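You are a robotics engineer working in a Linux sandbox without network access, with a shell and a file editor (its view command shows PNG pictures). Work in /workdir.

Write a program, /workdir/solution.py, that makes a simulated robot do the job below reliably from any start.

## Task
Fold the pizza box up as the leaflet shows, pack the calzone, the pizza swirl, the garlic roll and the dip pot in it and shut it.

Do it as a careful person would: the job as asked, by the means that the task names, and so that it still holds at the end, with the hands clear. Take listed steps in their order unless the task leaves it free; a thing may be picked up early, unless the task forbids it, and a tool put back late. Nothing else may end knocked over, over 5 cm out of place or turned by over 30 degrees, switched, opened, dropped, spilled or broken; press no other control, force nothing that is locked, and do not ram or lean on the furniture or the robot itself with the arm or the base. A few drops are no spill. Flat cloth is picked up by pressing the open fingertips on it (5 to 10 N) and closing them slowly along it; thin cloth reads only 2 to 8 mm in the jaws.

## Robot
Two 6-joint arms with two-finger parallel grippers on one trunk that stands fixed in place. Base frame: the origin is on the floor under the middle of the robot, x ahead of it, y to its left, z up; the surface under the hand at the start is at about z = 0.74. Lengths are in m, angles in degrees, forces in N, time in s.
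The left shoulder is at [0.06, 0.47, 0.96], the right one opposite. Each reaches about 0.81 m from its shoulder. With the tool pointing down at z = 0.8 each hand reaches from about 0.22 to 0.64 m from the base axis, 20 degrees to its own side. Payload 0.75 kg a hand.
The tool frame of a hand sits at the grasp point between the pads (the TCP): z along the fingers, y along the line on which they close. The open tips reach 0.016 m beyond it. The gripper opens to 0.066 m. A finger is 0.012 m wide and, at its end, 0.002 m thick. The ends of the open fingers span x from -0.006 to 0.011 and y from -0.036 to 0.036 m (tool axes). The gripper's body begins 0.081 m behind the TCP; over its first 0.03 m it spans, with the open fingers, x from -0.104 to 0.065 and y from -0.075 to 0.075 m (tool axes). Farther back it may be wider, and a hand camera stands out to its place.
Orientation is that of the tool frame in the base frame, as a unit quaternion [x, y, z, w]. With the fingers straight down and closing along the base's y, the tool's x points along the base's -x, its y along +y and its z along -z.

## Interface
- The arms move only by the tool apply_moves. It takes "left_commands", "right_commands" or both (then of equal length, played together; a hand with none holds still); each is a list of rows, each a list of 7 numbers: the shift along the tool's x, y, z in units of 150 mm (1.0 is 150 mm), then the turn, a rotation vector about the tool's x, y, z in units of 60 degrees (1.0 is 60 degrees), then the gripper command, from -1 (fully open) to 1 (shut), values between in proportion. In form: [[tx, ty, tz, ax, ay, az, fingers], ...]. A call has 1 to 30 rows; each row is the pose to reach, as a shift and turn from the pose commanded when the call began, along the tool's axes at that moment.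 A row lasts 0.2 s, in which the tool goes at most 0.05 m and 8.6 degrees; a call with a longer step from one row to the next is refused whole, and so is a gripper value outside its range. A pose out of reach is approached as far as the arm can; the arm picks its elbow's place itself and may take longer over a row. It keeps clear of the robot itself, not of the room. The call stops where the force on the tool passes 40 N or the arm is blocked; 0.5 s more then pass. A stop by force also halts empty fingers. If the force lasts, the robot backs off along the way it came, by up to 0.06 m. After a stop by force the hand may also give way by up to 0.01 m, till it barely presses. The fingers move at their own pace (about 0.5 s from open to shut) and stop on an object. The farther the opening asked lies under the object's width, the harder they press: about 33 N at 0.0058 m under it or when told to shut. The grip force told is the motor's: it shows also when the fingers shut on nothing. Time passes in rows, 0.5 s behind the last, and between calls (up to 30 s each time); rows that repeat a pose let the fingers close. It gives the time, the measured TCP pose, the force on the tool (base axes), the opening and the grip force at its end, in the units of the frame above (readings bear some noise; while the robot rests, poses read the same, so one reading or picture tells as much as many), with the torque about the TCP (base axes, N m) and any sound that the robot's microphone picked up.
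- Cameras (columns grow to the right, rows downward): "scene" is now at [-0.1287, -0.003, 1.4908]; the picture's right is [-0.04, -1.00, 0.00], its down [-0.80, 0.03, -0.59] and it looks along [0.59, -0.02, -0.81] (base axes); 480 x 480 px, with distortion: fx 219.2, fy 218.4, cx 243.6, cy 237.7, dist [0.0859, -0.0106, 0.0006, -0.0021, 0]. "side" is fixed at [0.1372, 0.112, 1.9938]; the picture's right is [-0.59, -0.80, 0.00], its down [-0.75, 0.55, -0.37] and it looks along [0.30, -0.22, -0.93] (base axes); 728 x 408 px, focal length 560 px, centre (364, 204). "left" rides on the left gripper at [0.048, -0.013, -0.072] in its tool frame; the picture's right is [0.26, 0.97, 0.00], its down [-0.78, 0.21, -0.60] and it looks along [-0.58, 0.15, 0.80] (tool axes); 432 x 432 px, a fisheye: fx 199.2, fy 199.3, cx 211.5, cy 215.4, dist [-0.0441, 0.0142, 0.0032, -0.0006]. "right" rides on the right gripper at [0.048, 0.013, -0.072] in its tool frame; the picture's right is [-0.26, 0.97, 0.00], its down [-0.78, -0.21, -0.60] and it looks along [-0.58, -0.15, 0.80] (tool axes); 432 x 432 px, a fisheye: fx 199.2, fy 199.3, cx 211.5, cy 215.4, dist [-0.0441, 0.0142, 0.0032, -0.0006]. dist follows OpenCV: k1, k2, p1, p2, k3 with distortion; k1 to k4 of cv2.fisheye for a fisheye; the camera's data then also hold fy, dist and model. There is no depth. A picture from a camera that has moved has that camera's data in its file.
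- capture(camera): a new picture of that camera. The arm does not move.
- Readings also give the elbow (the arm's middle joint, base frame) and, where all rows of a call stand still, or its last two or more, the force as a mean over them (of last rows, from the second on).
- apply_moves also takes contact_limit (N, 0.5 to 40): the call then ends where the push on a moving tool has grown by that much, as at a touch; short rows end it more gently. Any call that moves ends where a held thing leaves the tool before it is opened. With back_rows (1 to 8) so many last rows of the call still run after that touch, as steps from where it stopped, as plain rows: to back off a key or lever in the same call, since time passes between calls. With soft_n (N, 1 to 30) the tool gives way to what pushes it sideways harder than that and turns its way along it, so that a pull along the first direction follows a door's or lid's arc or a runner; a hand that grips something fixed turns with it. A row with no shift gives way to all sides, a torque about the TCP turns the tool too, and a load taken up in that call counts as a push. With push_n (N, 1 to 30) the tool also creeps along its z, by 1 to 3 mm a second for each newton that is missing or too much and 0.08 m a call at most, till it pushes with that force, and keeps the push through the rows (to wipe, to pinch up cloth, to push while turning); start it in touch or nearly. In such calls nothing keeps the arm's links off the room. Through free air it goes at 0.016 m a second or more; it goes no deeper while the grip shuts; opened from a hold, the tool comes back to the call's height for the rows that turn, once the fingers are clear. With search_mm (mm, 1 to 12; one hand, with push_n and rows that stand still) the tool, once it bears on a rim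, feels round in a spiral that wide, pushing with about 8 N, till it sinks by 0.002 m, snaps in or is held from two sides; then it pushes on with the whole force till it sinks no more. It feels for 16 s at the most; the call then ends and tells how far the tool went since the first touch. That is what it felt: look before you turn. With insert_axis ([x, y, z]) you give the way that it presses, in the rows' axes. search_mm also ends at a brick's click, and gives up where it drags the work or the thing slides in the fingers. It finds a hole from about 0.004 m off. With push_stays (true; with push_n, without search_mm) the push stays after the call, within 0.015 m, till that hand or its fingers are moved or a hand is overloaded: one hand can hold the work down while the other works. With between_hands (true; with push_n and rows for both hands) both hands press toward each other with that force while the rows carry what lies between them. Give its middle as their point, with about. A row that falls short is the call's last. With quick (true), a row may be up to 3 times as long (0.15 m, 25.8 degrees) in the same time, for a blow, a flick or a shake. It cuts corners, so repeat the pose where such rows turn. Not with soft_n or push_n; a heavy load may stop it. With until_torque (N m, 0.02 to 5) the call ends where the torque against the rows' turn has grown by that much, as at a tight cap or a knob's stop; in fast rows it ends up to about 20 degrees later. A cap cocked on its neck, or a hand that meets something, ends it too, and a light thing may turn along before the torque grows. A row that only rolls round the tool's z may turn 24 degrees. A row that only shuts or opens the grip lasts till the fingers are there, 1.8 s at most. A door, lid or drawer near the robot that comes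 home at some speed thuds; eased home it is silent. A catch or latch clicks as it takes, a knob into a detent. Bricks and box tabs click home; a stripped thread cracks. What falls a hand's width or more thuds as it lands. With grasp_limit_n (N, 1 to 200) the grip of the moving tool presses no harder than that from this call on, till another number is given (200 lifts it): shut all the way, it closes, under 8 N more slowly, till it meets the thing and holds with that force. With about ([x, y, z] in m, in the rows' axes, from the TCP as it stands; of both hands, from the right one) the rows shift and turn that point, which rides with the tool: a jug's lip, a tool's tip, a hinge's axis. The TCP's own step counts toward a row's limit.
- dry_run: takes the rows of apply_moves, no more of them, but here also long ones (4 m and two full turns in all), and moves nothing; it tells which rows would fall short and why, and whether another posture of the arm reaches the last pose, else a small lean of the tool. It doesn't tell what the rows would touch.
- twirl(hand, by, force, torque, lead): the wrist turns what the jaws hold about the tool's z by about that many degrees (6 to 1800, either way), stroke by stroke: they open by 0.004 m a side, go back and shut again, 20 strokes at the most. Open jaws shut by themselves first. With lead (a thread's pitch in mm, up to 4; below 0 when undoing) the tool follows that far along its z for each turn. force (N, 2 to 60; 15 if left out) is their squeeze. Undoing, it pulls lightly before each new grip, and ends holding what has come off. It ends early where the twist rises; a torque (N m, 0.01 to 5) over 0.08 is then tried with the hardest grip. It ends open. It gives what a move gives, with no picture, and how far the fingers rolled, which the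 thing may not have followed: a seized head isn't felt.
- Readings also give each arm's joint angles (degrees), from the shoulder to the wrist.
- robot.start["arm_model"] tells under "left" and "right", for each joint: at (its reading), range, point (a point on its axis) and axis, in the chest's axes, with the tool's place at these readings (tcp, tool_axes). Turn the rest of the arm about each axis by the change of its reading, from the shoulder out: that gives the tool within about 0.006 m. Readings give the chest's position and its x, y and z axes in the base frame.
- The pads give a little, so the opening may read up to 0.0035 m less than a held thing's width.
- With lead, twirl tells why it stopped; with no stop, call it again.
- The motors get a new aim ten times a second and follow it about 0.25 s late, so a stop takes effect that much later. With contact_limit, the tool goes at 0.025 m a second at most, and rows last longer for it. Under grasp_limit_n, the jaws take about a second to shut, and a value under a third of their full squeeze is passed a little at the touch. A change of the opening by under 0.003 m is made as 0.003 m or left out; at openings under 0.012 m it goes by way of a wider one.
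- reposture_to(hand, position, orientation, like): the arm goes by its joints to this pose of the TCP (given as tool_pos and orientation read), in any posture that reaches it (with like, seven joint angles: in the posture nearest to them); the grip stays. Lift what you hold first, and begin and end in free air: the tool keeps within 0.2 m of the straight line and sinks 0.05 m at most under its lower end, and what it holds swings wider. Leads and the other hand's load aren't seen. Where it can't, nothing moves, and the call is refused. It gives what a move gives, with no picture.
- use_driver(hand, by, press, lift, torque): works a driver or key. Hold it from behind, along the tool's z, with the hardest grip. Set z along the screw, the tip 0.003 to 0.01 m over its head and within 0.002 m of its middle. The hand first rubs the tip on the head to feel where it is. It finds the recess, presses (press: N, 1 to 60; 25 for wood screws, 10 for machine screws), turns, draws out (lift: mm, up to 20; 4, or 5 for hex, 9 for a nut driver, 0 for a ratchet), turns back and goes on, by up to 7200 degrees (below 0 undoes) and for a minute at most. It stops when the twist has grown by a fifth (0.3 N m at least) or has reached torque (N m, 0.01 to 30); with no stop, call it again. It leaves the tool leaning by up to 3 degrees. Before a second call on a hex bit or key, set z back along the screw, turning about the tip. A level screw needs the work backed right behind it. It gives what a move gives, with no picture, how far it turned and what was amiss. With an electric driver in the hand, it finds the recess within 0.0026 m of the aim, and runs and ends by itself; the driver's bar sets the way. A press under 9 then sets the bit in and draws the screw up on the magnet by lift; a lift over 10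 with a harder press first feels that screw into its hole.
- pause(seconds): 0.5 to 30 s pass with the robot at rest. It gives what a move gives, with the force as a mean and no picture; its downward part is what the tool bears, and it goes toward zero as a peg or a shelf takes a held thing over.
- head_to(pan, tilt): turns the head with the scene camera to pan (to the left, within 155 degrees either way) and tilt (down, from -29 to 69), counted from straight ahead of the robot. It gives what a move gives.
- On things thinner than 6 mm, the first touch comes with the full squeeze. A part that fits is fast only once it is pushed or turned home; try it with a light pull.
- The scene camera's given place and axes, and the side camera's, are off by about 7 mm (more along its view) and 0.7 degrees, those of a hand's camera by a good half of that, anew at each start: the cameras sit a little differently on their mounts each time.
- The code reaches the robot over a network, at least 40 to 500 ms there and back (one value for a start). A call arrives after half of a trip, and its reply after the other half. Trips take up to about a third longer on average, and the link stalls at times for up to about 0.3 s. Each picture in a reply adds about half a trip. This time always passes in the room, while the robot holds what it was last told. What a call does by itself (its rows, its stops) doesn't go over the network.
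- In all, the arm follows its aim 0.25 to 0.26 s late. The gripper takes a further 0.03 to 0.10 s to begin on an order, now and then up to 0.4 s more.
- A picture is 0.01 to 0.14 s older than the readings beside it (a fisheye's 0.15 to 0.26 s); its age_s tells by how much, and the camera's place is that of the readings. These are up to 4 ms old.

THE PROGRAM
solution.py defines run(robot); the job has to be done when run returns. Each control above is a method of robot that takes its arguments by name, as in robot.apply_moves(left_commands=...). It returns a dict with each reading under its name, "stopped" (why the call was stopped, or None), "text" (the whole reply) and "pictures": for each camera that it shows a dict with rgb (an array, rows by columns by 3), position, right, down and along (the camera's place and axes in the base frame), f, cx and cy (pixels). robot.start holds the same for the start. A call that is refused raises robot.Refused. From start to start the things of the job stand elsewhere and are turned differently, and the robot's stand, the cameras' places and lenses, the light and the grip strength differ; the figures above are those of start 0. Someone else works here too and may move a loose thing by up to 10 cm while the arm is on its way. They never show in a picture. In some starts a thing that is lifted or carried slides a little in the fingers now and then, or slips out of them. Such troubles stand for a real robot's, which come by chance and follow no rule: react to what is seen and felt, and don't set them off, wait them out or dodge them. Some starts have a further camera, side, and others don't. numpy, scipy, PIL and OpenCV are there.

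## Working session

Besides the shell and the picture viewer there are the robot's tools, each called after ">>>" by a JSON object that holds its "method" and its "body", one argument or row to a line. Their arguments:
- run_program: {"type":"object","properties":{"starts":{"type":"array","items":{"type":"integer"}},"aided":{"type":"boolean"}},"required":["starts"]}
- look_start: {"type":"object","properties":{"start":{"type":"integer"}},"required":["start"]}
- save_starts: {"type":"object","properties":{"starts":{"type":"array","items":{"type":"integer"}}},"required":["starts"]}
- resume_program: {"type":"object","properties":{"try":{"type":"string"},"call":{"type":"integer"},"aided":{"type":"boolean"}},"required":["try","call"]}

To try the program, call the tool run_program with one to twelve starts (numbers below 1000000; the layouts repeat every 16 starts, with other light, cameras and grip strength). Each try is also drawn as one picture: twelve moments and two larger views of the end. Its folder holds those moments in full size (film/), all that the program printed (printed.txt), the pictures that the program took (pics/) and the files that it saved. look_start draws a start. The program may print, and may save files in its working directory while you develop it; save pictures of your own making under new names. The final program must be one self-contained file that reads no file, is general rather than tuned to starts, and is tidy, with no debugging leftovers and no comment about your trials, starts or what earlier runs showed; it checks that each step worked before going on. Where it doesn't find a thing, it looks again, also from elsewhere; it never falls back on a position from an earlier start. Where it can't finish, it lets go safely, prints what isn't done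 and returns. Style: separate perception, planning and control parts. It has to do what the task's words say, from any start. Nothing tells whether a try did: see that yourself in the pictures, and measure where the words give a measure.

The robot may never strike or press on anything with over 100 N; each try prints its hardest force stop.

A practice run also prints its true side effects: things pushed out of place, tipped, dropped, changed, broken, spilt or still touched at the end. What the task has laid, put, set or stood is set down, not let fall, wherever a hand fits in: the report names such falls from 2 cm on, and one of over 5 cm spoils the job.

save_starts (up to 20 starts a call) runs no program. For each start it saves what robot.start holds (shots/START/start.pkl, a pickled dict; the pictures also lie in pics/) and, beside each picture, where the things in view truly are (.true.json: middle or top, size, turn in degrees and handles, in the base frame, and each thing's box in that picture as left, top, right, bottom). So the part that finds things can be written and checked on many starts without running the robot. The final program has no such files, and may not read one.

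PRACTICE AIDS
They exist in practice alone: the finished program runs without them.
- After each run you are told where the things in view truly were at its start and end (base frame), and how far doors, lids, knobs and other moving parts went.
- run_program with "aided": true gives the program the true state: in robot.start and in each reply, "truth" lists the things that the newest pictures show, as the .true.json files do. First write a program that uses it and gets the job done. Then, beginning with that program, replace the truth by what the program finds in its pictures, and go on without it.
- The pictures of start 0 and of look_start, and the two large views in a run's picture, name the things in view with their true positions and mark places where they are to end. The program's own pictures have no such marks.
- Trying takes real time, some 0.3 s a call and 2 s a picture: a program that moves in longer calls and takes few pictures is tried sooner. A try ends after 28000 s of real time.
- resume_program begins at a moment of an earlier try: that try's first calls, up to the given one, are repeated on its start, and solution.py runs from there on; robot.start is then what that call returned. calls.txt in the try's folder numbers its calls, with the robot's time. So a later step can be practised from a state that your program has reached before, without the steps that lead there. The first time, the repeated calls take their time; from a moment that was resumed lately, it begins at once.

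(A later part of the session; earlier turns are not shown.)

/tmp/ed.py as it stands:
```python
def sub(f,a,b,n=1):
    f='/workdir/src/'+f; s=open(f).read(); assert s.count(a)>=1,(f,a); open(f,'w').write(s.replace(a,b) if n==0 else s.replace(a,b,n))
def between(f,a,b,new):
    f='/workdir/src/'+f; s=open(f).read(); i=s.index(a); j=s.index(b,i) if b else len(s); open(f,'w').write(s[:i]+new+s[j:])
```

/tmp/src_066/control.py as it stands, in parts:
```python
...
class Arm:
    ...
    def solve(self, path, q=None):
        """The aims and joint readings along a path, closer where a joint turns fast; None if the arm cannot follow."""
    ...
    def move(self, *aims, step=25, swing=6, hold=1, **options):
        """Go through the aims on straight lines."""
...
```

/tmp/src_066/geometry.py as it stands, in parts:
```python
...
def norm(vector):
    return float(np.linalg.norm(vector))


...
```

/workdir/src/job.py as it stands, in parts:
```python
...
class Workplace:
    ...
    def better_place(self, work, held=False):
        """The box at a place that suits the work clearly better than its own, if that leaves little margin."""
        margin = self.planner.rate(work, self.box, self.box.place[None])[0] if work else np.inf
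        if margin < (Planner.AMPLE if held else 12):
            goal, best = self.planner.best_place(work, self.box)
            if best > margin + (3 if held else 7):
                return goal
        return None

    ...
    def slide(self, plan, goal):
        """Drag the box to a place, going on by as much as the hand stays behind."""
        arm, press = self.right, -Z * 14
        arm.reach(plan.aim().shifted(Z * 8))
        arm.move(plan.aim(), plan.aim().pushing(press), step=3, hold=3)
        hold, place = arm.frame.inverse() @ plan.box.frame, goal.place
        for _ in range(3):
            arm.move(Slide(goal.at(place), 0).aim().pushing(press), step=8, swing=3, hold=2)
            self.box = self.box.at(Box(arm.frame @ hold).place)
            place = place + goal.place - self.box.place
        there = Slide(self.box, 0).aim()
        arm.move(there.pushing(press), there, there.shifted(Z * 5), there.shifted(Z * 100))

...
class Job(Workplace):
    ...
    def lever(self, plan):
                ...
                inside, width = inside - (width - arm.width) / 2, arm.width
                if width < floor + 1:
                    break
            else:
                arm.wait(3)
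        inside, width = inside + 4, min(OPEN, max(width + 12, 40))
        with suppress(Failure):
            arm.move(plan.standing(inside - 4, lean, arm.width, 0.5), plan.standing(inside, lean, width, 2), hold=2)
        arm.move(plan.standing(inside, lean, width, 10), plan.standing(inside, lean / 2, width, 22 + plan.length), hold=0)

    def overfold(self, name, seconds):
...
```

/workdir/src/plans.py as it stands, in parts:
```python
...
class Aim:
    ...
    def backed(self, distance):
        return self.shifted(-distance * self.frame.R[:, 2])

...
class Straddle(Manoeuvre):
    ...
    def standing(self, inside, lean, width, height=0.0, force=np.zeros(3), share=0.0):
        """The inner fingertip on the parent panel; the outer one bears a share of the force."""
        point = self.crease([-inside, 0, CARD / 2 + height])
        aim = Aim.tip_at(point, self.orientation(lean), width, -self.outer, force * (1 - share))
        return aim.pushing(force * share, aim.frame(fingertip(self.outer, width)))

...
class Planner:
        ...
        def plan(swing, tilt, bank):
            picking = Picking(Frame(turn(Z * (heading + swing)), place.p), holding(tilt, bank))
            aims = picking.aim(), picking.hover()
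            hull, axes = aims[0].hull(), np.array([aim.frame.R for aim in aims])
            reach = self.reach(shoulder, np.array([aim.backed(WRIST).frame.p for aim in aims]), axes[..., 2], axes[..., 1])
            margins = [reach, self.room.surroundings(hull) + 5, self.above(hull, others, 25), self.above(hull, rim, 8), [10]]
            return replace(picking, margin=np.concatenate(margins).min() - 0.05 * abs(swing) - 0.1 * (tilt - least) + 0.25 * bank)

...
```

```bash
cd /workdir; cat > /tmp/e1.py <<'EOF'
exec(open('/tmp/ed.py').read())
sub('job.py',"arm, press = self.right, -Z * 14","arm, press = self.right, -Z * 21")
sub('job.py',"if best > margin + (3 if held else 7):","if best > margin + (3 if held else 7) and norm((goal.place - self.box.place) * [1, 1, 3]) > 10:")
sub('job.py',"""        arm.move(plan.standing(inside, lean, width, 10), plan.standing(inside, lean / 2, width, 22 + plan.length), hold=0)
""","""        way = [plan.standing(inside, lean, width, 10), plan.standing(inside, lean / 2, width, 22 + plan.length)]
        arm.move(*way if arm.solve(way) else [arm.aim.backed(30 + plan.length)], hold=0)
""")
EOF
python /tmp/e1.py; python /tmp/mock.py 10
```

```text
10 calls 760 sim 1719 looks 97 moves Le Le Ea Ea Ha Le Le Li Pa Cl  cpu 18
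```

>>> {"method": "run_program", "body": {
  "starts": [4,13,14,10],
  "aided": true
}}

```text
start 4: the program ran to its end; ended at 798 s after 456 calls; force stops 0; side effects: none; picture: runs/073_start4/film.png
truly, at the start (base frame, m): pizza box middle [0.343, -0.15, 0.741], turned 168.0 degrees; calzone middle [0.36, 0.154, 0.762], turned -87.0 degrees; pizza box inside top [0.342, -0.152, 0.743], turned 168.0 degrees; pizza swirl middle [0.44, 0.15, 0.76], turned -53.0 degrees; garlic roll middle [0.52, 0.145, 0.762], turned -93.0 degrees; dip pot middle [0.598, 0.141, 0.762], turned -83.0 degrees; cooling board middle [0.48, 0.147, 0.745], turned -93.0 degrees; pizza box inner wall middle [0.38, 0.021, 0.741], turned to 0.0 degrees (shut 90.0, open 0.0); folded class t-shirt middle [0.426, 0.373, 0.791], turned -90.0 degrees; pizza box wall top middle [0.374, -0.006, 0.741], turned to -0.0 degrees (shut 90.0, open 0.0); folded class t-shirt middle [0.428, 0.38, 0.771], turned -89.0 degrees; folded class t-shirt middle [0.416, 0.374, 0.75], turned -91.0 degrees; pizza box front wall middle [0.368, -0.032, 0.741], turned to -0.0 degrees (shut 90.0, open 0.0); pizza box right front ear middle [0.256, -0.006, 0.741], turned to -0.0 degrees (shut 90.0, open 0.0); pizza box right side middle [0.23, -0.126, 0.741], turned to 0.0 degrees (shut 90.0, open 0.0); pizza box left front ear middle [0.482, -0.055, 0.741], turned to -0.0 degrees (shut 90.0, open 0.0)
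truly, at the end (base frame, m): pizza box middle [0.426, -0.13, 0.742], turned 171.0 degrees; calzone middle [0.36, 0.154, 0.762], turned -87.0 degrees; pizza box inside top [0.426, -0.131, 0.743], turned 171.0 degrees; pizza swirl middle [0.44, 0.15, 0.76], turned -53.0 degrees; garlic roll middle [0.52, 0.145, 0.762], turned -93.0 degrees; dip pot middle [0.598, 0.141, 0.762], turned -83.0 degrees; folded class t-shirt middle [0.426, 0.373, 0.791], turned -90.0 degrees; pizza box lid flap middle [0.371, -0.472, 0.742], turned to 2.2 degrees (shut 90.0, open 0.0); folded class t-shirt middle [0.428, 0.38, 0.771], turned -89.0 degrees; folded class t-shirt middle [0.416, 0.374, 0.75], turned -91.0 degrees; pizza box lid middle [0.389, -0.363, 0.741], turned to 0.1 degrees (shut 90.0, open 0.0); pizza box right lid wing middle [0.284, -0.349, 0.744], turned to 6.2 degrees (shut 90.0, open 0.0); pizza box left lid wing middle [0.493, -0.383, 0.742], turned to 1.2 degrees (shut 90.0, open 0.0); pizza box back wall middle [0.407, -0.249, 0.742], turned to -0.1 degrees (shut 90.0, open 0.0); pizza box right back ear middle [0.293, -0.23, 0.742], turned to 0.2 degrees (shut 90.0, open 0.0); pizza box left back ear middle [0.521, -0.267, 0.742], turned to 0.5 degrees (shut 90.0, open 0.0)
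truly, parts that move: pizza box inner wall turns from 90 (shut) to 0 (open) degrees: 0 at the start, -0.1 to 0 on the way, -0.1 at the end; pizza box wall top turns from 90 (shut) to 0 (open) degrees: -0 at the start, -0.1 to -0 on the way, -0.1 at the end; pizza box front wall turns from 90 (shut) to 0 (open) degrees: -0 at the start, -0 to 0.9 on the way, 0.1 at the end; pizza box right front ear turns from 90 (shut) to 0 (open) degrees: -0 at the start, -0 to 0.5 on the way, 0.2 at the end; pizza box right side turns from 90 (shut) to 0 (open) degrees: 0 at the start, 0 to 16.6 on the way, 0.9 at the end; pizza box left front ear turns from 90 (shut) to 0 (open) degrees: -0 at the start, -0 to 0.6 on the way, 0.4 at the end; pizza box right back ear turns from 90 (shut) to 0 (open) degrees: 0 at the start, 0 to 0.5 on the way, 0.2 at the end; pizza box back wall turns from 90 (shut) to 0 (open) degrees: -0 at the start, -0.1 to 0.2 on the way, -0.1 at the end
fS 20/24/0.1 0>8>0 -6 0 0 | fS 24/24/0.1 0>5>0 -8 0 -0 | fS 20/30/0.1 0>5>0 -8 0 1 | fS 25/30/0.1 0>5>0 -10 1 0 | fS 25/30/0.3 0>5>0 -13 3 -0 | nS 20/24/0.1 0>12>0 -3 -1 -0 | nS 24/24/0.1 0>9>0 2 -1 0 | nS 20/30/0.1 0>11>0 -3 -1 0 | nS 25/30/0.1 0>11>0 3 -1 -0 | nS 25/30/0.3 0>17>1 -1 1 1 | fW 20/24/0.1 0>5>1 -5 3 -2 | F the box does not stay where it is needed
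nW 24/24/0.1 0>23>6 1 1 -1 | FL 20/24/0.1 0>7>0 5 7 0 | FL 24/24/0.1 0>7>0 2 7 0 | FL 20/30/0.1 0>16>2 2 -2 0 | 456 t798 END flap  | FL=2 fW=1 nW=6 box 426 -130 742 yaw -9 tilt 0
wall 418

start 13: the program ran to its end; ended at 1083 s after 698 calls; force stops 1, the hardest at 40 N; side effects: none; picture: runs/073_start13/film.png
truly, at the start (base frame, m): pizza box middle [0.322, -0.173, 0.741], turned 175.0 degrees; calzone middle [0.228, 0.151, 0.762], turned -81.0 degrees; pizza box inside top [0.322, -0.175, 0.743], turned 175.0 degrees; pizza swirl middle [0.307, 0.155, 0.76], turned -47.0 degrees; garlic roll middle [0.387, 0.16, 0.762], turned -87.0 degrees; dip pot middle [0.465, 0.165, 0.762], turned -77.0 degrees; cooling board middle [0.347, 0.158, 0.745], turned -87.0 degrees; folded class t-shirt middle [0.376, 0.373, 0.791], turned -90.0 degrees; pizza box front wall middle [0.333, -0.053, 0.741], turned to -0.0 degrees (shut 90.0, open 0.0); pizza box wall top middle [0.336, -0.025, 0.741], turned to -0.0 degrees (shut 90.0, open 0.0); folded class t-shirt middle [0.378, 0.38, 0.771], turned -89.0 degrees; pizza box inner wall middle [0.338, 0.001, 0.741], turned to 0.0 degrees (shut 90.0, open 0.0); pizza box left side middle [0.437, -0.184, 0.741], turned to 0.0 degrees (shut 90.0, open 0.0); pizza box right side middle [0.207, -0.162, 0.741], turned to 0.0 degrees (shut 90.0, open 0.0); folded class t-shirt middle [0.366, 0.374, 0.75], turned -91.0 degrees; pizza box left front ear middle [0.448, -0.062, 0.741], turned to -0.0 degrees (shut 90.0, open 0.0)
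truly, at the end (base frame, m): pizza box middle [0.336, -0.114, 0.742], turned -174.0 degrees; calzone middle [0.228, 0.151, 0.762], turned -81.0 degrees; pizza box inside top [0.336, -0.116, 0.743], turned -174.0 degrees; pizza swirl middle [0.307, 0.155, 0.76], turned -47.0 degrees; garlic roll middle [0.387, 0.16, 0.762], turned -87.0 degrees; dip pot middle [0.465, 0.165, 0.762], turned -77.0 degrees; folded class t-shirt middle [0.376, 0.373, 0.791], turned -90.0 degrees; folded class t-shirt middle [0.378, 0.38, 0.771], turned -89.0 degrees; pizza box lid flap middle [0.373, -0.459, 0.743], turned to 3.1 degrees (shut 90.0, open 0.0); folded class t-shirt middle [0.366, 0.374, 0.75], turned -91.0 degrees; pizza box lid middle [0.361, -0.349, 0.741], turned to 0.1 degrees (shut 90.0, open 0.0); pizza box right lid wing middle [0.257, -0.364, 0.742], turned to 0.5 degrees (shut 90.0, open 0.0); pizza box left lid wing middle [0.467, -0.341, 0.744], turned to 6.5 degrees (shut 90.0, open 0.0); pizza box back wall middle [0.349, -0.234, 0.742], turned to -0.1 degrees (shut 90.0, open 0.0); pizza box right back ear middle [0.234, -0.246, 0.744], turned to 0.2 degrees (shut 90.0, open 0.0); pizza box left back ear middle [0.464, -0.221, 0.742], turned to 0.5 degrees (shut 90.0, open 0.0)
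truly, parts that move: pizza box front wall turns from 90 (shut) to 0 (open) degrees: -0 at the start, -0 to 0.6 on the way, 0.1 at the end; pizza box wall top turns from 90 (shut) to 0 (open) degrees: -0 at the start, -0.1 to -0 on the way, -0 at the end; pizza box inner wall turns from 90 (shut) to 0 (open) degrees: 0 at the start, -0.1 to 0 on the way, -0 at the end; pizza box left side turns from 90 (shut) to 0 (open) degrees: 0 at the start, 0 to 7.3 on the way, 0.4 at the end; pizza box right side turns from 90 (shut) to 0 (open) degrees: 0 at the start, 0 to 21.2 on the way, 5.2 at the end; pizza box left front ear turns from 90 (shut) to 0 (open) degrees: -0 at the start, -0 to 0.7 on the way, 0.2 at the end; pizza box right front ear turns from 90 (shut) to 0 (open) degrees: -0 at the start, -0 to 0.3 on the way, 0.1 at the end; pizza box lid flap turns from 90 (shut) to 0 (open) degrees: 0 at the start, 0 to 17.1 on the way, 3.1 at the end
fS 20/24/0.1 0>7>1 -2 0 0 | fS 24/24/0.1 1>7>0 -7 0 0 | fS 20/30/0.1 0>6>1 -6 -1 0 | fS 25/30/0.1 1>5>0 -10 -1 1 | fS 25/30/0.3 0>7>1 -11 1 -0 | nS 20/24/0.1 0>16>1 4 1 1 | nS 24/24/0.1 1>13>1 5 0 -1 | nS 20/30/0.1 1>21>5 -3 0 0 | fW 20/24/0.1 0>10>0 -1 1 0 | fW 24/24/0.1 0>5>1 -1 1 -1 | fW 20/30/0.1 1>24>6 3 -1 1 | F the box does not stay where it is needed
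F the box does not stay where it is needed
F the box does not stay where it is needed
F the box does not stay where it is needed
F the box does not stay where it is needed
FL 20/24/0.1 0>17>3 0 -1 0 | 698 t1082 END flap  | nS=5 FL=3 fW=6 box 336 -114 742 yaw 6 tilt 0
wall 587

start 14: the program ran to its end; ended at 647 s after 467 calls; force stops 3, the hardest at 44 N; side effects: none; picture: runs/073_start14/film.png
truly, at the start (base frame, m): pizza box middle [0.445, -0.104, 0.741], turned 144.0 degrees; calzone middle [0.39, 0.231, 0.762], turned -84.0 degrees; pizza box inside top [0.444, -0.105, 0.743], turned 144.0 degrees; pizza swirl middle [0.47, 0.231, 0.76], turned -50.0 degrees; garlic roll middle [0.55, 0.231, 0.762], turned -90.0 degrees; dip pot middle [0.628, 0.231, 0.762], turned -80.0 degrees; pizza box right side middle [0.351, -0.037, 0.741], turned to 0.0 degrees (shut 90.0, open 0.0); pizza box right back ear middle [0.282, -0.134, 0.741], turned to 0.0 degrees (shut 90.0, open 0.0); pizza box back wall middle [0.375, -0.202, 0.741], turned to -0.0 degrees (shut 90.0, open 0.0); pizza box right front ear middle [0.423, 0.063, 0.741], turned to -0.0 degrees (shut 90.0, open 0.0); pizza box right lid wing middle [0.22, -0.237, 0.741], turned to 0.0 degrees (shut 90.0, open 0.0); pizza box front wall middle [0.516, -0.006, 0.741], turned to -0.0 degrees (shut 90.0, open 0.0); pizza box lid middle [0.308, -0.296, 0.741], turned to -0.0 degrees (shut 90.0, open 0.0); pizza box left side middle [0.539, -0.171, 0.741], turned to 0.0 degrees (shut 90.0, open 0.0); pizza box left back ear middle [0.469, -0.269, 0.741], turned to 0.0 degrees (shut 90.0, open 0.0); pizza box wall top middle [0.532, 0.016, 0.741], turned to -0.0 degrees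 (shut 90.0, open 0.0)
truly, at the end (base frame, m): pizza box middle [0.521, -0.078, 0.742], turned 150.0 degrees; calzone middle [0.39, 0.231, 0.762], turned -84.0 degrees; pizza box inside top [0.52, -0.08, 0.743], turned 150.0 degrees; pizza swirl middle [0.47, 0.231, 0.76], turned -50.0 degrees; garlic roll middle [0.55, 0.231, 0.762], turned -90.0 degrees; dip pot middle [0.628, 0.231, 0.762], turned -80.0 degrees; pizza box lid flap middle [0.35, -0.379, 0.749], turned to 21.6 degrees (shut 90.0, open 0.0); folded class t-shirt middle [0.526, 0.423, 0.791], turned -90.0 degrees; folded class t-shirt middle [0.528, 0.43, 0.771], turned -89.0 degrees; folded class t-shirt middle [0.516, 0.424, 0.75], turned -91.0 degrees; pizza box lid middle [0.404, -0.284, 0.741], turned to 0.2 degrees (shut 90.0, open 0.0); pizza box left lid wing middle [0.495, -0.339, 0.742], turned to 0.7 degrees (shut 90.0, open 0.0); pizza box right lid wing middle [0.311, -0.234, 0.742], turned to 1.5 degrees (shut 90.0, open 0.0); cooling board middle [0.51, 0.231, 0.745], turned -90.0 degrees; pizza box back wall middle [0.461, -0.183, 0.742], turned to -0.2 degrees (shut 90.0, open 0.0)
truly, parts that move: pizza box right side turns from 90 (shut) to 0 (open) degrees: 0 at the start, -0.6 to 12.9 on the way, 0.7 at the end; pizza box right back ear turns from 90 (shut) to 0 (open) degrees: 0 at the start, 0 to 0.4 on the way, 0.2 at the end; pizza box back wall turns from 90 (shut) to 0 (open) degrees: -0 at the start, -0.2 to 0.3 on the way, -0.2 at the end; pizza box right front ear turns from 90 (shut) to 0 (open) degrees: -0 at the start, -0 to 0.4 on the way, 0.1 at the end; pizza box right lid wing turns from 90 (shut) to 0 (open) degrees: 0 at the start, 0 to 15.9 on the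 way, 1.5 at the end; pizza box front wall turns from 90 (shut) to 0 (open) degrees: -0 at the start, -0 to 0.6 on the way, 0.1 at the end; pizza box lid turns from 90 (shut) to 0 (open) degrees: -0 at the start, -0.1 to 0.2 on the way, 0.2 at the end; pizza box left side turns from 90 (shut) to 0 (open) degrees: 0 at the start, 0 to 13.7 on the way, 0.4 at the end
fS 20/24/0.1 0>6>0 -7 3 1 | fS 24/24/0.1 0>6>1 -1 1 0 | fS 20/30/0.1 1>14>0 2 1 0 | fS 25/30/0.1 0>5>1 -2 2 0 | fS 25/30/0.3 1>6>1 -4 3 1 | nS 20/24/0.1 0>0>0 3 -3 0 | nS 24/24/0.1 0>13>0 1 0 0 | nS 20/30/0.1 0>8>0 1 -2 -0 | nS 25/30/0.1 0>8>0 4 -4 0 | nS 25/30/0.3 0>5>0 36 -16 3 | fW 20/24/0.1 0>15>0 1 0 -0 | fW 24/24/0.1 0>14>0 1 0 -1 | fW 20/30/0.1 0>14>0 1 0 0 | fW 25/30/0.1 0>7>0 -3 4 -1 | fW 25/30/0.3 0>13>0 3 1 -2 | nW 20/24/0.1 0>12>0 -3 1 0 | nW 24/24/0.1 0>16>1 -3 1 -1 | FL 20/24/0.1 0>45>22 2 3 0 | 467 t647 END flap  | nW=2 FL=22 box 521 -78 742 yaw -30 tilt 0
wall 363

start 10: the program ran to its end; ended at 330 s after 224 calls; force stops 1, the hardest at 40 N; side effects: none; picture: runs/073_start10/film.png
truly, at the start (base frame, m): pizza box middle [0.366, -0.258, 0.741], turned -176.0 degrees; calzone middle [0.264, 0.057, 0.762], turned -87.0 degrees; pizza box inside top [0.366, -0.259, 0.743], turned -176.0 degrees; pizza swirl middle [0.344, 0.053, 0.76], turned -53.0 degrees; garlic roll middle [0.424, 0.05, 0.762], turned -93.0 degrees; dip pot middle [0.501, 0.046, 0.762], turned -83.0 degrees; pizza box left side middle [0.482, -0.25, 0.741], turned to 0.0 degrees (shut 90.0, open 0.0); pizza box front wall middle [0.359, -0.137, 0.741], turned to -0.0 degrees (shut 90.0, open 0.0); cooling board middle [0.384, 0.052, 0.745], turned -93.0 degrees; pizza box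 right side middle [0.251, -0.265, 0.741], turned to 0.0 degrees (shut 90.0, open 0.0); pizza box back wall middle [0.374, -0.378, 0.741], turned to -0.0 degrees (shut 90.0, open 0.0); pizza box leaflet middle [0.614, -0.323, 0.873], turned -85.0 degrees; pizza box wall top middle [0.357, -0.11, 0.741], turned to -0.0 degrees (shut 90.0, open 0.0); pizza box inner wall middle [0.355, -0.083, 0.741], turned to 0.0 degrees (shut 90.0, open 0.0); pizza box left front ear middle [0.474, -0.128, 0.741], turned to -0.0 degrees (shut 90.0, open 0.0); pizza box right front ear middle [0.243, -0.143, 0.741], turned to -0.0 degrees (shut 90.0, open 0.0)
truly, at the end (base frame, m): pizza box middle [0.32, -0.242, 0.742], turned -169.0 degrees; calzone middle [0.264, 0.057, 0.762], turned -87.0 degrees; pizza box inside top [0.32, -0.243, 0.743], turned -169.0 degrees; pizza swirl middle [0.344, 0.053, 0.76], turned -53.0 degrees; garlic roll middle [0.424, 0.05, 0.762], turned -93.0 degrees; dip pot middle [0.501, 0.046, 0.762], turned -83.0 degrees; pizza box lid middle [0.366, -0.473, 0.741], turned to 0.1 degrees (shut 90.0, open 0.0); pizza box right lid wing middle [0.263, -0.497, 0.744], turned to 6.2 degrees (shut 90.0, open 0.0); pizza box lid flap middle [0.388, -0.582, 0.742], turned to 2.5 degrees (shut 90.0, open 0.0); pizza box back wall middle [0.344, -0.36, 0.742], turned to -0.1 degrees (shut 90.0, open 0.0); pizza box right back ear middle [0.231, -0.382, 0.748], turned to 0.1 degrees (shut 90.0, open 0.0); folded class t-shirt middle [0.376, 0.273, 0.791], turned -90.0 degrees; pizza box left lid wing middle [0.471, -0.455, 0.742], turned to 2.3 degrees (shut 90.0, open 0.0); folded class t-shirt middle [0.378, 0.28, 0.771], turned -89.0 degrees; pizza box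 left back ear middle [0.457, -0.337, 0.743], turned to 0.1 degrees (shut 90.0, open 0.0); folded class t-shirt middle [0.366, 0.274, 0.75], turned -91.0 degrees
truly, parts that move: pizza box left side turns from 90 (shut) to 0 (open) degrees: 0 at the start, 0 to 19.4 on the way, 3.8 at the end; pizza box front wall turns from 90 (shut) to 0 (open) degrees: -0 at the start, -0 to 0.3 on the way, 0.1 at the end; pizza box right side turns from 90 (shut) to 0 (open) degrees: 0 at the start, 0 to 35.6 on the way, 15.1 at the end; pizza box back wall turns from 90 (shut) to 0 (open) degrees: -0 at the start, -0.2 to 0.1 on the way, -0.1 at the end; pizza box wall top turns from 90 (shut) to 0 (open) degrees: -0 at the start, -0 to -0 on the way, 0 at the end; pizza box inner wall turns from 90 (shut) to 0 (open) degrees: 0 at the start, 0 to 0 on the way, 0 at the end; pizza box left front ear turns from 90 (shut) to 0 (open) degrees: -0 at the start, -0 to -0 on the way, -0 at the end; pizza box right front ear turns from 90 (shut) to 0 (open) degrees: -0 at the start, -0 to 0.1 on the way, -0 at the end
fS 20/24/0.1 0>19>4 1 0 0 | nS 20/24/0.1 0>36>15 5 1 -0 | fW 20/24/0.1 0>16>2 3 0 0 | nW 20/24/0.1 0>24>6 -4 -1 -1 | FL 20/24/0.1 0>15>2 0 4 0 | 224 t330 END flap  | fS=4 nS=15 nW=6 FL=2 fW=2 box 320 -242 742 yaw 11 tilt 0
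wall 189
```

```bash
cd /workdir; python dev/lev2.py 073_start4 0 2 3 5; python dev/lev2.py 073_start10 0 1;  python dev/lev2.py 073_start13 2 7
```

```text
(73, 88, 'far side', '0>8>0', '-6 0 0') dir -49
  80 in -11,1.8 l-2 w65.9/0 F  -1   2  20 slide   1  -1 dq  1.0 -0.0 a0
  81 in -10,1.6 l-3 w61.1/11 F  -4   3  27 slide   1  -0 dq  0.0 -0.0 a0
  82 in -7,1.7 l1 w56.6/14 F   6   2  16 slide   1  -3 dq -1.8  3.1 a5
  83 in -0,1.9 l3 w50.0/18 F   6  -5  19 slide   3  -4 dq -0.9  1.7 a6
  84 in 0,1.9 l5 w50.0/17 F   9  -4  24 slide   0   0 dq -0.8  1.6 a8
  85 in -0,1.8 l7 w41.8/0 F  -2  -1  26 slide  -1   1 dq -1.2  2.7 a0
  86 in -0,2.0 l9 w38.5/0 F  15  -6  21 slide  -0  -0 dq -0.8  1.8 a0
(107, 119, 'far side', '0>5>0', '-8 0 1') dir -50
  113 in -11,1.7 l-2 w65.9/1 F  -3   1  20 slide   1  -1 dq  0.7 -0.0 a0
  114 in -11,1.6 l-2 w61.1/11 F  -4   1  27 slide   0  -0 dq -0.1  0.2 a0
  115 in -7,2.0 l1 w56.6/12 F   7  -0  14 slide   2  -3 dq -1.4  2.4 a5
  116 in 5,1.9 l3 w44.8/14 F   9  -5  17 slide   6  -7 dq -0.9  1.8 a5
  117 in 6,1.7 l5 w39.2/0 F   6  -3  28 slide   0  -0 dq -1.0  2.0 a0
  118 in 4,5.1 l5 w51.4/0 F   0   0  -5 slide  -3   5 dq -0.2 -0.6 a0
(122, 134, 'far side', '0>5>0', '-10 1 0') dir -50
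  129 in -11,1.8 l-2 w65.9/0 F   1   0  20 slide   1  -1 dq  0.9 -0.2 a0
  130 in -11,1.7 l-2 w60.7/12 F   1   1  27 slide   1   0 dq -0.1  0.2 a0
  131 in -6,1.9 l1 w55.5/9 F   1   2  14 slide   2  -4 dq -1.5  2.6 a5
  132 in 6,1.9 l3 w40.3/0 F   9  -5  18 slide   4  -6 dq -0.8  1.5 a0
(175, 190, 'near side', '0>12>0', '-3 -1 -0') dir 114
  182 in -15,2.0 l-2 w65.5/0 F   0  -2  17 slide  -1   1 dq  0.7  0.2 a0
  183 in -14,2.1 l-2 w59.6/10 F  -2  -2  26 slide  -1   1 dq  0.0 -0.1 a0
  184 in -14,2.2 l1 w59.2/15 F  -4  -1  26 slide   0   0 dq  0.5 -1.5 a5
  185 in -14,2.0 l3 w58.8/18 F  -4   4  23 slide  -0   0 dq  0.3 -0.6 a7
  186 in -14,1.9 l5 w58.8/17 F  -6   4  25 slide   0   0 dq  0.5 -1.2 a9
  187 in -14,2.2 l8 w58.5/17 F  -6   3  23 slide  -0  -0 dq  0.6 -1.4 a12
  188 in -13,2.3 l10 w39.2/0 F  -1   2  22 slide  -3   2 dq  1.2 -2.0 a0
(83, 100, 'far side', '0>19>4', '1 0 0') dir -18
  90 in -14,2.2 l-2 w65.9/0 F  -7  -0  19 slide   1   0 dq  1.1 -0.3 a0
  91 in -14,1.9 l-2 w60.8/10 F  -3  -0  26 slide   2  -1 dq  0.0  0.0 a0
  92 in -14,2.4 l0 w60.8/12 F   4   0  15 slide   0   0 dq -1.4  2.3 a3
  93 in -11,2.3 l3 w56.6/16 F   9  -2  18 slide   2  -1 dq -1.3  2.3 a6
  94 in -11,2.4 l5 w56.3/20 F  12  -2  23 slide   0   0 dq -1.1  2.0 a9
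  95 in -11,2.3 l8 w56.3/19 F  12  -1  22 slide  -0  -0 dq -1.3  2.5 a12
  96 in -11,2.6 l11 w56.0/18 F  10  -4  24 slide  -0   0 dq -1.3  2.6 a16
  97 in -11,2.5 l14 w55.7/17 F  12  -1  22 slide   0   0 dq -1.0  2.4 a19
  98 in -10,2.5 l17 w41.0/0 F   3   3  26 slide   0  -0 dq -1.3  4.0 a4
(113, 133, 'near side', '0>36>15', '5 1 -0') dir 163
  119 in -10,2.9 l-2 w65.9/0 F  -4   0  11 slide  -1   2 dq  1.7 -0.0 a0
  120 in -9,2.5 l-3 w59.5/10 F   1   0   8 slide  -2   1 dq  0.2 -0.1 a0
  121 in -5,2.9 l1 w54.4/12 F  -3   2  12 slide  -5   1 dq  0.2 -1.9 a4
  122 in -4,2.2 l3 w53.1/16 F -13   1  28 slide  -1   0 dq  0.7 -1.6 a7
  123 in -4,2.5 l5 w53.1/19 F -11   1  23 slide  -0  -0 dq  0.6 -1.8 a10
  124 in -3,2.6 l8 w51.8/15 F -10   1  23 slide  -1   1 dq  1.0 -2.1 a13
  125 in -1,2.4 l11 w50.2/18 F -11   1  24 slide  -1   0 dq  1.2 -2.1 a16
  126 in -1,2.5 l14 w50.2/17 F -13   0  29 slide  -0  -0 dq  1.2 -2.1 a18
  127 in -2,2.6 l18 w49.9/13 F -12   1  27 slide   0   0 dq  2.1 -3.2 a23
  128 in -2,2.8 l22 w49.6/10 F -10   2  25 slide   0  -0 dq  2.1 -3.1 a27
  129 in -2,3.1 l26 w49.3/8 F -10   0  21 slide  -0  -0 dq  2.3 -3.3 a32
  130 in -2,3.0 l30 w49.0/7 F  -9   1  22 slide  -0  -0 dq  2.2 -2.7 a36
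  131 in -1,2.9 l30 w49.0/7 F  -9   0  23 slide   0  -0 dq  0.1 -0.1 a36
(107, 120, 'far side', '0>6>1', '-6 -1 0') dir -43
  114 in -17,1.4 l-3 w65.6/0 F   3   0  19 slide  -0  -1 dq  1.0 -0.1 a0
  115 in -17,1.3 l-3 w63.2/10 F  -7   1  25 slide   0  -0 dq  0.1 -0.1 a0
  116 in -16,1.5 l1 w62.2/12 F   7   2  14 slide   0  -1 dq -1.7  2.9 a5
  117 in -10,1.7 l3 w56.4/15 F   8  -6  18 slide   2  -3 dq -1.0  1.8 a6
  118 in -6,1.6 l5 w40.8/0 F   6  -1  29 slide   2  -1 dq -1.0  2.2 a1
(229, 247, 'near side', '1>21>5', '-3 0 0') dir 122
  236 in -12,1.7 l-2 w65.6/0 F  -2  -1  21 slide  -1   1 dq  1.2 -0.1 a1
  237 in -12,1.7 l-2 w60.9/10 F  -5  -2  24 slide  -1   1 dq  0.0 -0.1 a1
  238 in -12,1.9 l0 w60.9/13 F  -4  -1  22 slide   0   0 dq  0.4 -1.4 a5
  239 in -13,2.0 l3 w60.5/16 F  -6   5  26 slide   0  -0 dq  0.3 -1.0 a8
  240 in -13,2.0 l5 w60.2/19 F  -8   4  33 slide  -0   0 dq  0.6 -1.4 a11
  241 in -12,1.7 l8 w60.2/19 F  -8   5  30 slide  -0  -0 dq  0.8 -1.6 a14
  242 in -13,1.9 l11 w59.8/17 F  -8   5  32 slide   0  -0 dq  1.0 -2.0 a18
  243 in -12,2.2 l13 w59.5/16 F  -7   3  31 slide  -0   0 dq  0.9 -1.6 a21
  244 in -12,2.1 l17 w43.5/0 F  -2   1  23 slide  -2   1 dq  1.9 -2.8 a5
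  245 in -12,2.0 l19 w38.1/0 F -11   4  34 slide  -1   0 dq  1.6 -2.5 a5
  246 in -8,4.5 l22 w50.3/0 F   8  -1  -5 slide   0   5 dq -0.2 -0.0 a5
```

```bash
cd /workdir; grep -A2 "station" runs/073_start13/detail.txt | grep -v "^--" | sed -n 4,16p | cut -c1-150;  grep -A2 "station" runs/073_start4/detail.txt | grep -v "^--" | sed -n 4,16p | cut -c1-150; sed -n '/def lever/,/def overfold/p' src/job.py
```

```text
166 t274 station Lever [ 312.6 -168.1   -3.1] -> [ 367. -167.    0.]
169 t277 look 1 at [ 314.  -167.    -3.1] moved [ 1.4  1.1 -0. ] err [-1.6 -1.2  0. ] 
180 t294 look 1 at [ 372.  -169.    -1.3] moved [-1.7  2.2 -0.3] err [-0.9 -2.2  0.1] 
215 t343 station Lever [ 379.5 -170.    -1.1] -> [ 367. -167.    0.]
218 t346 look 1 at [ 381.  -168.    -0.9] moved [1.5 2.  0.1] err [-1.4 -0.9  0.3] 
229 t362 look 1 at [ 371.  -168.     0.3] moved [3.4 0.7 0.4] err [-1.4 -1.5 -0.2] 
247 t388 station Lever [ 366.6 -169.5    0.1] -> [ 347. -127.   -4.]
250 t390 look 1 at [ 368.  -168.     0.3] moved [1.4 1.5 0.2] err [-2.  -1.   0.1] 
261 t408 look 1 at [ 345. -126.    1.] moved [ 1.8 -4.7  4.2] err [-0.9 -0.   0.6] 
311 t476 station Lever [ 345.1 -125.6    1.5] -> [ 334. -113.   10.]
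314 t480 look 1 at [ 346.  -125.     0.9] moved [ 0.9  0.6 -0.6] err [-1.9 -1.2  0.1] 
325 t497 look 1 at [ 334. -102.    3.] moved [ 4.3  5.6 -7.9] err [-1.9 -0.6  0.1] 
325 t497 station Lever [ 332.1 -102.6    3.1] -> [ 334. -113.   10.]
161 t293 station Lever [ 320.1 -136.6  -10.3] -> [ 413. -146.   -4.]
164 t296 look 1 at [ 317.  -136.   -10.5] moved [-3.1  0.6 -0.2] err [ 2.2 -0.6 -0.2] 
175 t316 look 1 at [ 416. -147.  -11.] moved [-3.1  4.4 -5.9] err [ 2.8 -1.2 -0.1] 
273 t472 station Lever [ 412.3 -147.1  -11.7] -> [ 413. -146.    2.]
276 t476 look 1 at [ 409.  -147.   -11.6] moved [-3.3  0.1  0.1] err [ 2.5 -0.  -0. ] 
287 t495 look 1 at [ 414. -142.  -12.] moved [ -0.6   4.7 -14. ] err [ 2.7 -0.   0.5] 
287 t495 station Lever [ 416.7 -142.   -11.5] -> [ 413. -146.    2.]
290 t500 look 1 at [ 414.  -142.   -11.6] moved [-2.7  0.  -0.2] err [ 2.6 -0.5  0. ] 
301 t520 look 1 at [ 413. -144.  -11.] moved [  1.    1.8 -13.5] err [ 2.2  0.4 -0.2] 
301 t520 station Lever [ 415.2 -143.6  -11.2] -> [ 413. -146.    2.]
304 t525 look 1 at [ 413.  -144.   -11.3] moved [-2.2 -0.4 -0.1] err [ 2.4 -0.4 -0.1] 
315 t545 look 1 at [ 416. -139.  -11.] moved [  0.5   7.6 -12.9] err [ 2.9 -0.1 -0.1] 
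315 t545 station Lever [ 418.9 -139.1  -11.1] -> [ 413. -146.    2.]
    def lever(self, plan):
        """With the inner fingertip as the pivot, draw the flap's edge up on the outer one.

        A flat flap needs a firm grip at first; it eases off as the hand leans, so that the pivot does not slide.
        """
        arm, angle = self.right, self.box.angles[plan.name]
        self.box, flat = self.box.loosened({plan.name: (0, min(angle + 54, 100))}), angle < 12
        reach = plan.length * cos(angle) + CARD / 2 * sin(angle)
        inside = min(20, OPEN - 3.5 - reach)
        width, floor = min(reach + inside + 5, OPEN), reach - 8 if angle < 24 else 14
        lean, grip, press, share = (-atan2(CARD, width), *self.PARAM[:2], 0.3) if flat else (-1.5, 9, 21, 0)
        arm.reach(plan.standing(inside, lean, width, 12 + plan.length * sin(angle)))
        arm.reach(plan.standing(inside, lean, width, 6), step=10)
        arm.move(plan.standing(inside, lean, width), plan.standing(inside, lean, width, -1, -Z * 22, share), step=3, hold=3)
        force = -Z * 22 * np.clip(26 / max(arm.force[2], 1), 0.9, 1.6)
        arm.move(replace(plan.standing(inside, lean, width, -1, force, share), width=floor), hold=5, grasp_limit_n=min(grip, 12))
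        inside, width = min(inside, -plan.crease.inverse()(arm.tip(-plan.outer))[0]), arm.width
        outward, radial = plan.crease.R[:, 0], unit((plan.crease.p - arm.shoulder) * [1, 1, 0])
        bearing = Z + self.PARAM[2] * outward + 6 / press * (outward @ radial) * radial
        with suppress(Failure):
            for lean in plan.LEANS:
                arm.move(replace(plan.standing(inside, lean, width, -1, force), width=floor), swing=1.5 if flat else 2.5,
                         hold=0, grasp_limit_n=min(grip, float(np.interp(lean, [0, 5, 11, 18, 24, 30], [14, grip, grip, 12, 8, 7]))))
                force += np.clip([0.6, 0.6, 1.2] * (arm.force - bearing * min(press, np.interp(lean, [11, 20, 30], [press, 24, 18]))), -10, 10)
                inside, width = inside - (width - arm.width) / 2, arm.width
                if width < floor + 1:
                    break
            else:
                arm.wait(3)
        inside, width = inside + 4, min(OPEN, max(width + 12, 40))
        with suppress(Failure):
            arm.move(plan.standing(inside - 4, lean, arm.width, 0.5), plan.standing(inside, lean, width, 2), hold=2)
        way = [plan.standing(inside, lean, width, 10), plan.standing(inside, lean / 2, width, 22 + plan.length)]
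        arm.move(*way if arm.solve(way) else [arm.aim.backed(30 + plan.length)], hold=0)

    def overfold(self, name, seconds):
```

```bash
cd /workdir; ls; wc -l src/*.py; ls runs | tail -20
```

```text
dev
pics
runs
shots
solution.py
src
src_old
src_v1
start0
    13 src/aided.py
   113 src/box.py
    79 src/calib.py
   236 src/control.py
    64 src/devjob.py
    22 src/exp.py
    38 src/exp2.py
   116 src/food.py
   140 src/geometry.py
    39 src/harness.py
   644 src/job.py
   549 src/plans.py
   108 src/room.py
   297 src/vision.py
  2458 total
069_start0
070_start0
071_start0
071_start10
071_start13
071_start14
071_start2
071_start4
071_start5
071_start8
072_start10
072_start13
072_start14
072_start4
072_start5
072_start8
073_start10
073_start13
073_start14
073_start4
```

```bash
cd /workdir; cat src/geometry.py src/box.py
```

```text
import math
import re
from contextlib import suppress
from dataclasses import dataclass, field, replace
from functools import partial
from itertools import product

import cv2
import numpy as np
from scipy.ndimage import maximum_filter
from scipy.spatial import cKDTree
from scipy.spatial.transform import Rotation

# ---------------------------------------------------------------------------
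# Geometry. Lengths are in millimetres, angles in degrees, forces in newtons.
# ---------------------------------------------------------------------------

X, Y, Z = np.eye(3)
TABLE = 740.0


class Failure(Exception):
    """A step that could not be completed."""


def sin(angle):
    return math.sin(math.radians(angle))


def cos(angle):
    return math.cos(math.radians(angle))


def atan2(y, x):
    return math.degrees(math.atan2(y, x))


def norm(vector):
    return float(np.linalg.norm(vector))


def unit(vector):
    return np.asarray(vector, float) / norm(vector)


def turn(vector):
    """Rotation matrix of a rotation vector."""
    angle = math.sqrt(vector[0] ** 2 + vector[1] ** 2 + vector[2] ** 2)
    if angle < 1e-12:
        return np.eye(3)
    x, y, z = vector[0] / angle, vector[1] / angle, vector[2] / angle
    cross = np.array([[0, -z, y], [z, 0, -x], [-y, x, 0]])
    return np.eye(3) + sin(angle) * cross + (1 - cos(angle)) * cross @ cross


def turn_vector(matrix):
    return Rotation.from_matrix(matrix).as_rotvec(degrees=True)


class Frame:
    """A rigid placement: axes as the columns of R, origin p."""

    def __init__(self, R=None, p=None):
        self.R = np.eye(3) if R is None else np.asarray(R, float)
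        self.p = np.zeros(3) if p is None else np.asarray(p, float)

    def __matmul__(self, other):
        return Frame(self.R @ other.R, self.R @ other.p + self.p)

    def __call__(self, points):
        return np.asarray(points, float) @ self.R.T + self.p

    def inverse(self):
        return Frame(self.R.T, -self.R.T @ self.p)

    def shifted(self, shift):
        return Frame(self.R, self.p + shift)

    @property
    def yaw(self):
        return atan2(self.R[1, 0], self.R[0, 0])

    @staticmethod
    def about(point, vector):
        R = turn(vector)
        return Frame(R, point - R @ point)


UPPER_ARM, FOREARM, WRIST = 306.0, 300.0, 200.0


def link_slopes(away):
    """The slopes in radians of the upper arm and the forearm, for wrists at these offsets from the shoulder."""
    distance = np.linalg.norm(away, axis=-1)
    return [np.arcsin(away[..., 2] / distance)
            + sign * np.arccos(np.clip((distance ** 2 + own ** 2 - other ** 2) / (2 * own * distance), -1, 1))
            for sign, own, other in ((1, UPPER_ARM, FOREARM), (-1, FOREARM, UPPER_ARM))]


class Kinematics:
    """Forward and inverse kinematics of one arm."""

    JOINTS = [0, 1, 3, 4, 5, 6]

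    def __init__(self, model, chest):
        self.at = np.array(model["at"])[self.JOINTS]
        self.limits = np.array(model["range"])[self.JOINTS]
        self.points = chest(1000 * np.array(model["point"])[self.JOINTS])
        self.axes = np.array([unit(a) for a in np.array(model["axis"])[self.JOINTS]]) @ chest.R.T
        axes = Rotation.from_matrix(np.array(model["tool_axes"]).T).as_matrix()
        self.tool = chest @ Frame(axes, 1000 * np.array(model["tcp"]))

    def chain(self, q):
        """The tool's frame, and each joint's place and axis."""
        frame, points, axes = Frame(), [], []
        for point, axis, angle in zip(self.points, self.axes, q - self.at):
            points.append(frame(point))
            axes.append(frame.R @ axis)
            frame = frame @ Frame.about(point, axis * angle)
        return frame @ self.tool, np.array(points), np.array(axes)

    def forward(self, q):
        return self.chain(q)[0]

    def jacobian(self, q):
        """The tool's frame and its change per radian of each joint (metres, radians)."""
        tool, points, axes = self.chain(q)
        return tool, np.vstack([np.cross(axes, (tool.p - points) / 1000).T, axes.T])

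    def inverse(self, goal, q):
        """Joint angles near q for this tool frame, and whether they reach it."""
        for _ in range(40):
            tool, J = self.jacobian(q)
            error = np.r_[(goal.p - tool.p) / 1000, np.radians(turn_vector(goal.R @ tool.R.T))]
            if norm(error) < 2e-6:
                break
            step = np.linalg.solve(J.T @ J + 1e-6 * np.eye(6), J.T @ error)
            step *= min(1, 0.3 / np.abs(step).max())
            q = np.clip(q + np.degrees(step), *self.limits.T)
        return q, norm(error) < 5e-4
from geometry import *

# ---------------------------------------------------------------------------
# The box. Its frame has its origin on the table under the middle of the base,
# x towards the far side wall and y towards the front wall.
# ---------------------------------------------------------------------------

CARD = 3.0
CURL = ("wall top", "inner wall")
SIDES = ("far side", "near side")
EARS = ("near back ear", "far back ear", "near front ear", "far front ear")


def mirrored(outline):
    return [(-x, y) for x, y in outline][::-1]


def symmetric(half):
    return half + mirrored(half)


@dataclass
class Panel:
    """A panel of the flat blank: where it hinges, which way and how far it extends, its outline."""

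    parent: str | None
    hinge: tuple
    outward: tuple
    length: float
    outline: list


def blank_panels():
    side = [(91.5, -93), (139.6, -93), (139.6, 93), (91.5, 93)]
    front_ear = [(94.3, 93), (138.2, 93), (138.2, 133), (128, 152), (94.3, 152)]
    back_ear = [(94.3, -147), (128, -147), (138.2, -129), (138.2, -93), (94.3, -93)]
    wing = [(86.2, -321), (126, -306), (126, -193), (120, -178), (112, -166), (103, -156.5), (94, -151), (86.2, -149)]
    inner = [(87.5, 151.3), (87, 198.5), (67, 198.5), (66, 201.2), (35, 201.2), (34, 198.5)]
    panels = {
        "base": Panel(None, (0, 0), (1, 0), 0, symmetric([(91.5, -96.5), (91.5, 96.5)])),
        "front wall": Panel("base", (0, 96.5), (0, 1), 48.2, symmetric([(92.5, 96.5), (92.5, 144.7)])),
        "wall top": Panel("front wall", (0, 144.7), (0, 1), 6.6, symmetric([(89, 144.7), (89, 151.3)])),
        "inner wall": Panel("wall top", (0, 151.3), (0, 1), 47.2, symmetric(inner)),
        "back wall": Panel("base", (0, -96.5), (0, -1), 47.5, symmetric([(91.5, -144), (91.5, -96.5)])),
        "lid": Panel("back wall", (0, -144), (0, -1), 184, symmetric([(86.2, -328), (86.2, -144)])),
        "flap": Panel("lid", (0, -328), (0, -1), 39, symmetric([(69, -367), (81, -328)])),
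    }
    for end, s, shape in (("far", 1, list), ("near", -1, mirrored)):
        panels[f"{end} side"] = Panel("base", (s * 91.5, 0), (s, 0), 48.1, shape(side))
        panels[f"{end} front ear"] = Panel(f"{end} side", (s * 116, 93), (0, 1), 59, shape(front_ear))
        panels[f"{end} back ear"] = Panel(f"{end} side", (s * 116, -93), (0, -1), 54, shape(back_ear))
        panels[f"{end} wing"] = Panel("lid", (s * 86.2, -250), (s, 0), 39.8, shape(wing))
    return panels


PANELS = blank_panels()


@dataclass
class Box:
    """Where the box is and how far each crease is folded; `unsure` holds the span of each angle that has to be seen again."""

    frame: Frame
    angles: dict = field(default_factory=lambda: {name: 0.0 for name in PANELS if name != "base"})
    unsure: dict = field(default_factory=dict)

    def placements(self):
        """For each panel, the frame that carries points of the flat blank to their present places."""
        frames = {"base": self.frame}
        for name, panel in PANELS.items():
            if panel.parent:
                axis = np.array([panel.outward[1], -panel.outward[0], 0.0])
                frames[name] = frames[panel.parent] @ Frame.about(np.array([*panel.hinge, CARD / 2]), axis * self.angles[name])
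        return frames

    def crease(self, name):
        """Frame in the middle of a crease: x along the unfolded panel, z off its parent's inner face."""
        panel = PANELS[name]
        outward = np.array([*panel.outward, 0.0])
        local = Frame(np.c_[outward, np.cross(Z, outward), Z], [*panel.hinge, CARD / 2])
        return self.placements()[panel.parent] @ local

    def folded(self, **angles):
        """The box with these angles known; the curl is that of the wall top and the inner wall alike."""
        angles = {name.replace("_", " "): angle for name, angle in angles.items()}
        angles |= dict.fromkeys(CURL, angles.pop("curl")) if "curl" in angles else {}
        settled = set(angles) | ({"curl"} if CURL[0] in angles else set())
        return Box(self.frame, self.angles | angles, {name: span for name, span in self.unsure.items() if name not in settled})

    def loosened(self, spans):
        return replace(self, unsure=self.unsure | spans)

    def angle(self, name):
        return np.mean([self.angles[part] for part in CURL]) if name == "curl" else self.angles[name]

    def known(self):
        """The panels that hang on no unsure crease."""
        names = ["base"]
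        for name, panel in PANELS.items():
            if panel.parent in names and ("curl" if name in CURL else name) not in self.unsure:
                names.append(name)
        return names

    @property
    def yaw(self):
        return self.frame.yaw

    @property
    def place(self):
        return np.array([*self.frame.p[:2], self.yaw])

    def at(self, place):
        return replace(self, frame=Frame(turn(Z * place[2]), [*place[:2], TABLE]))
```

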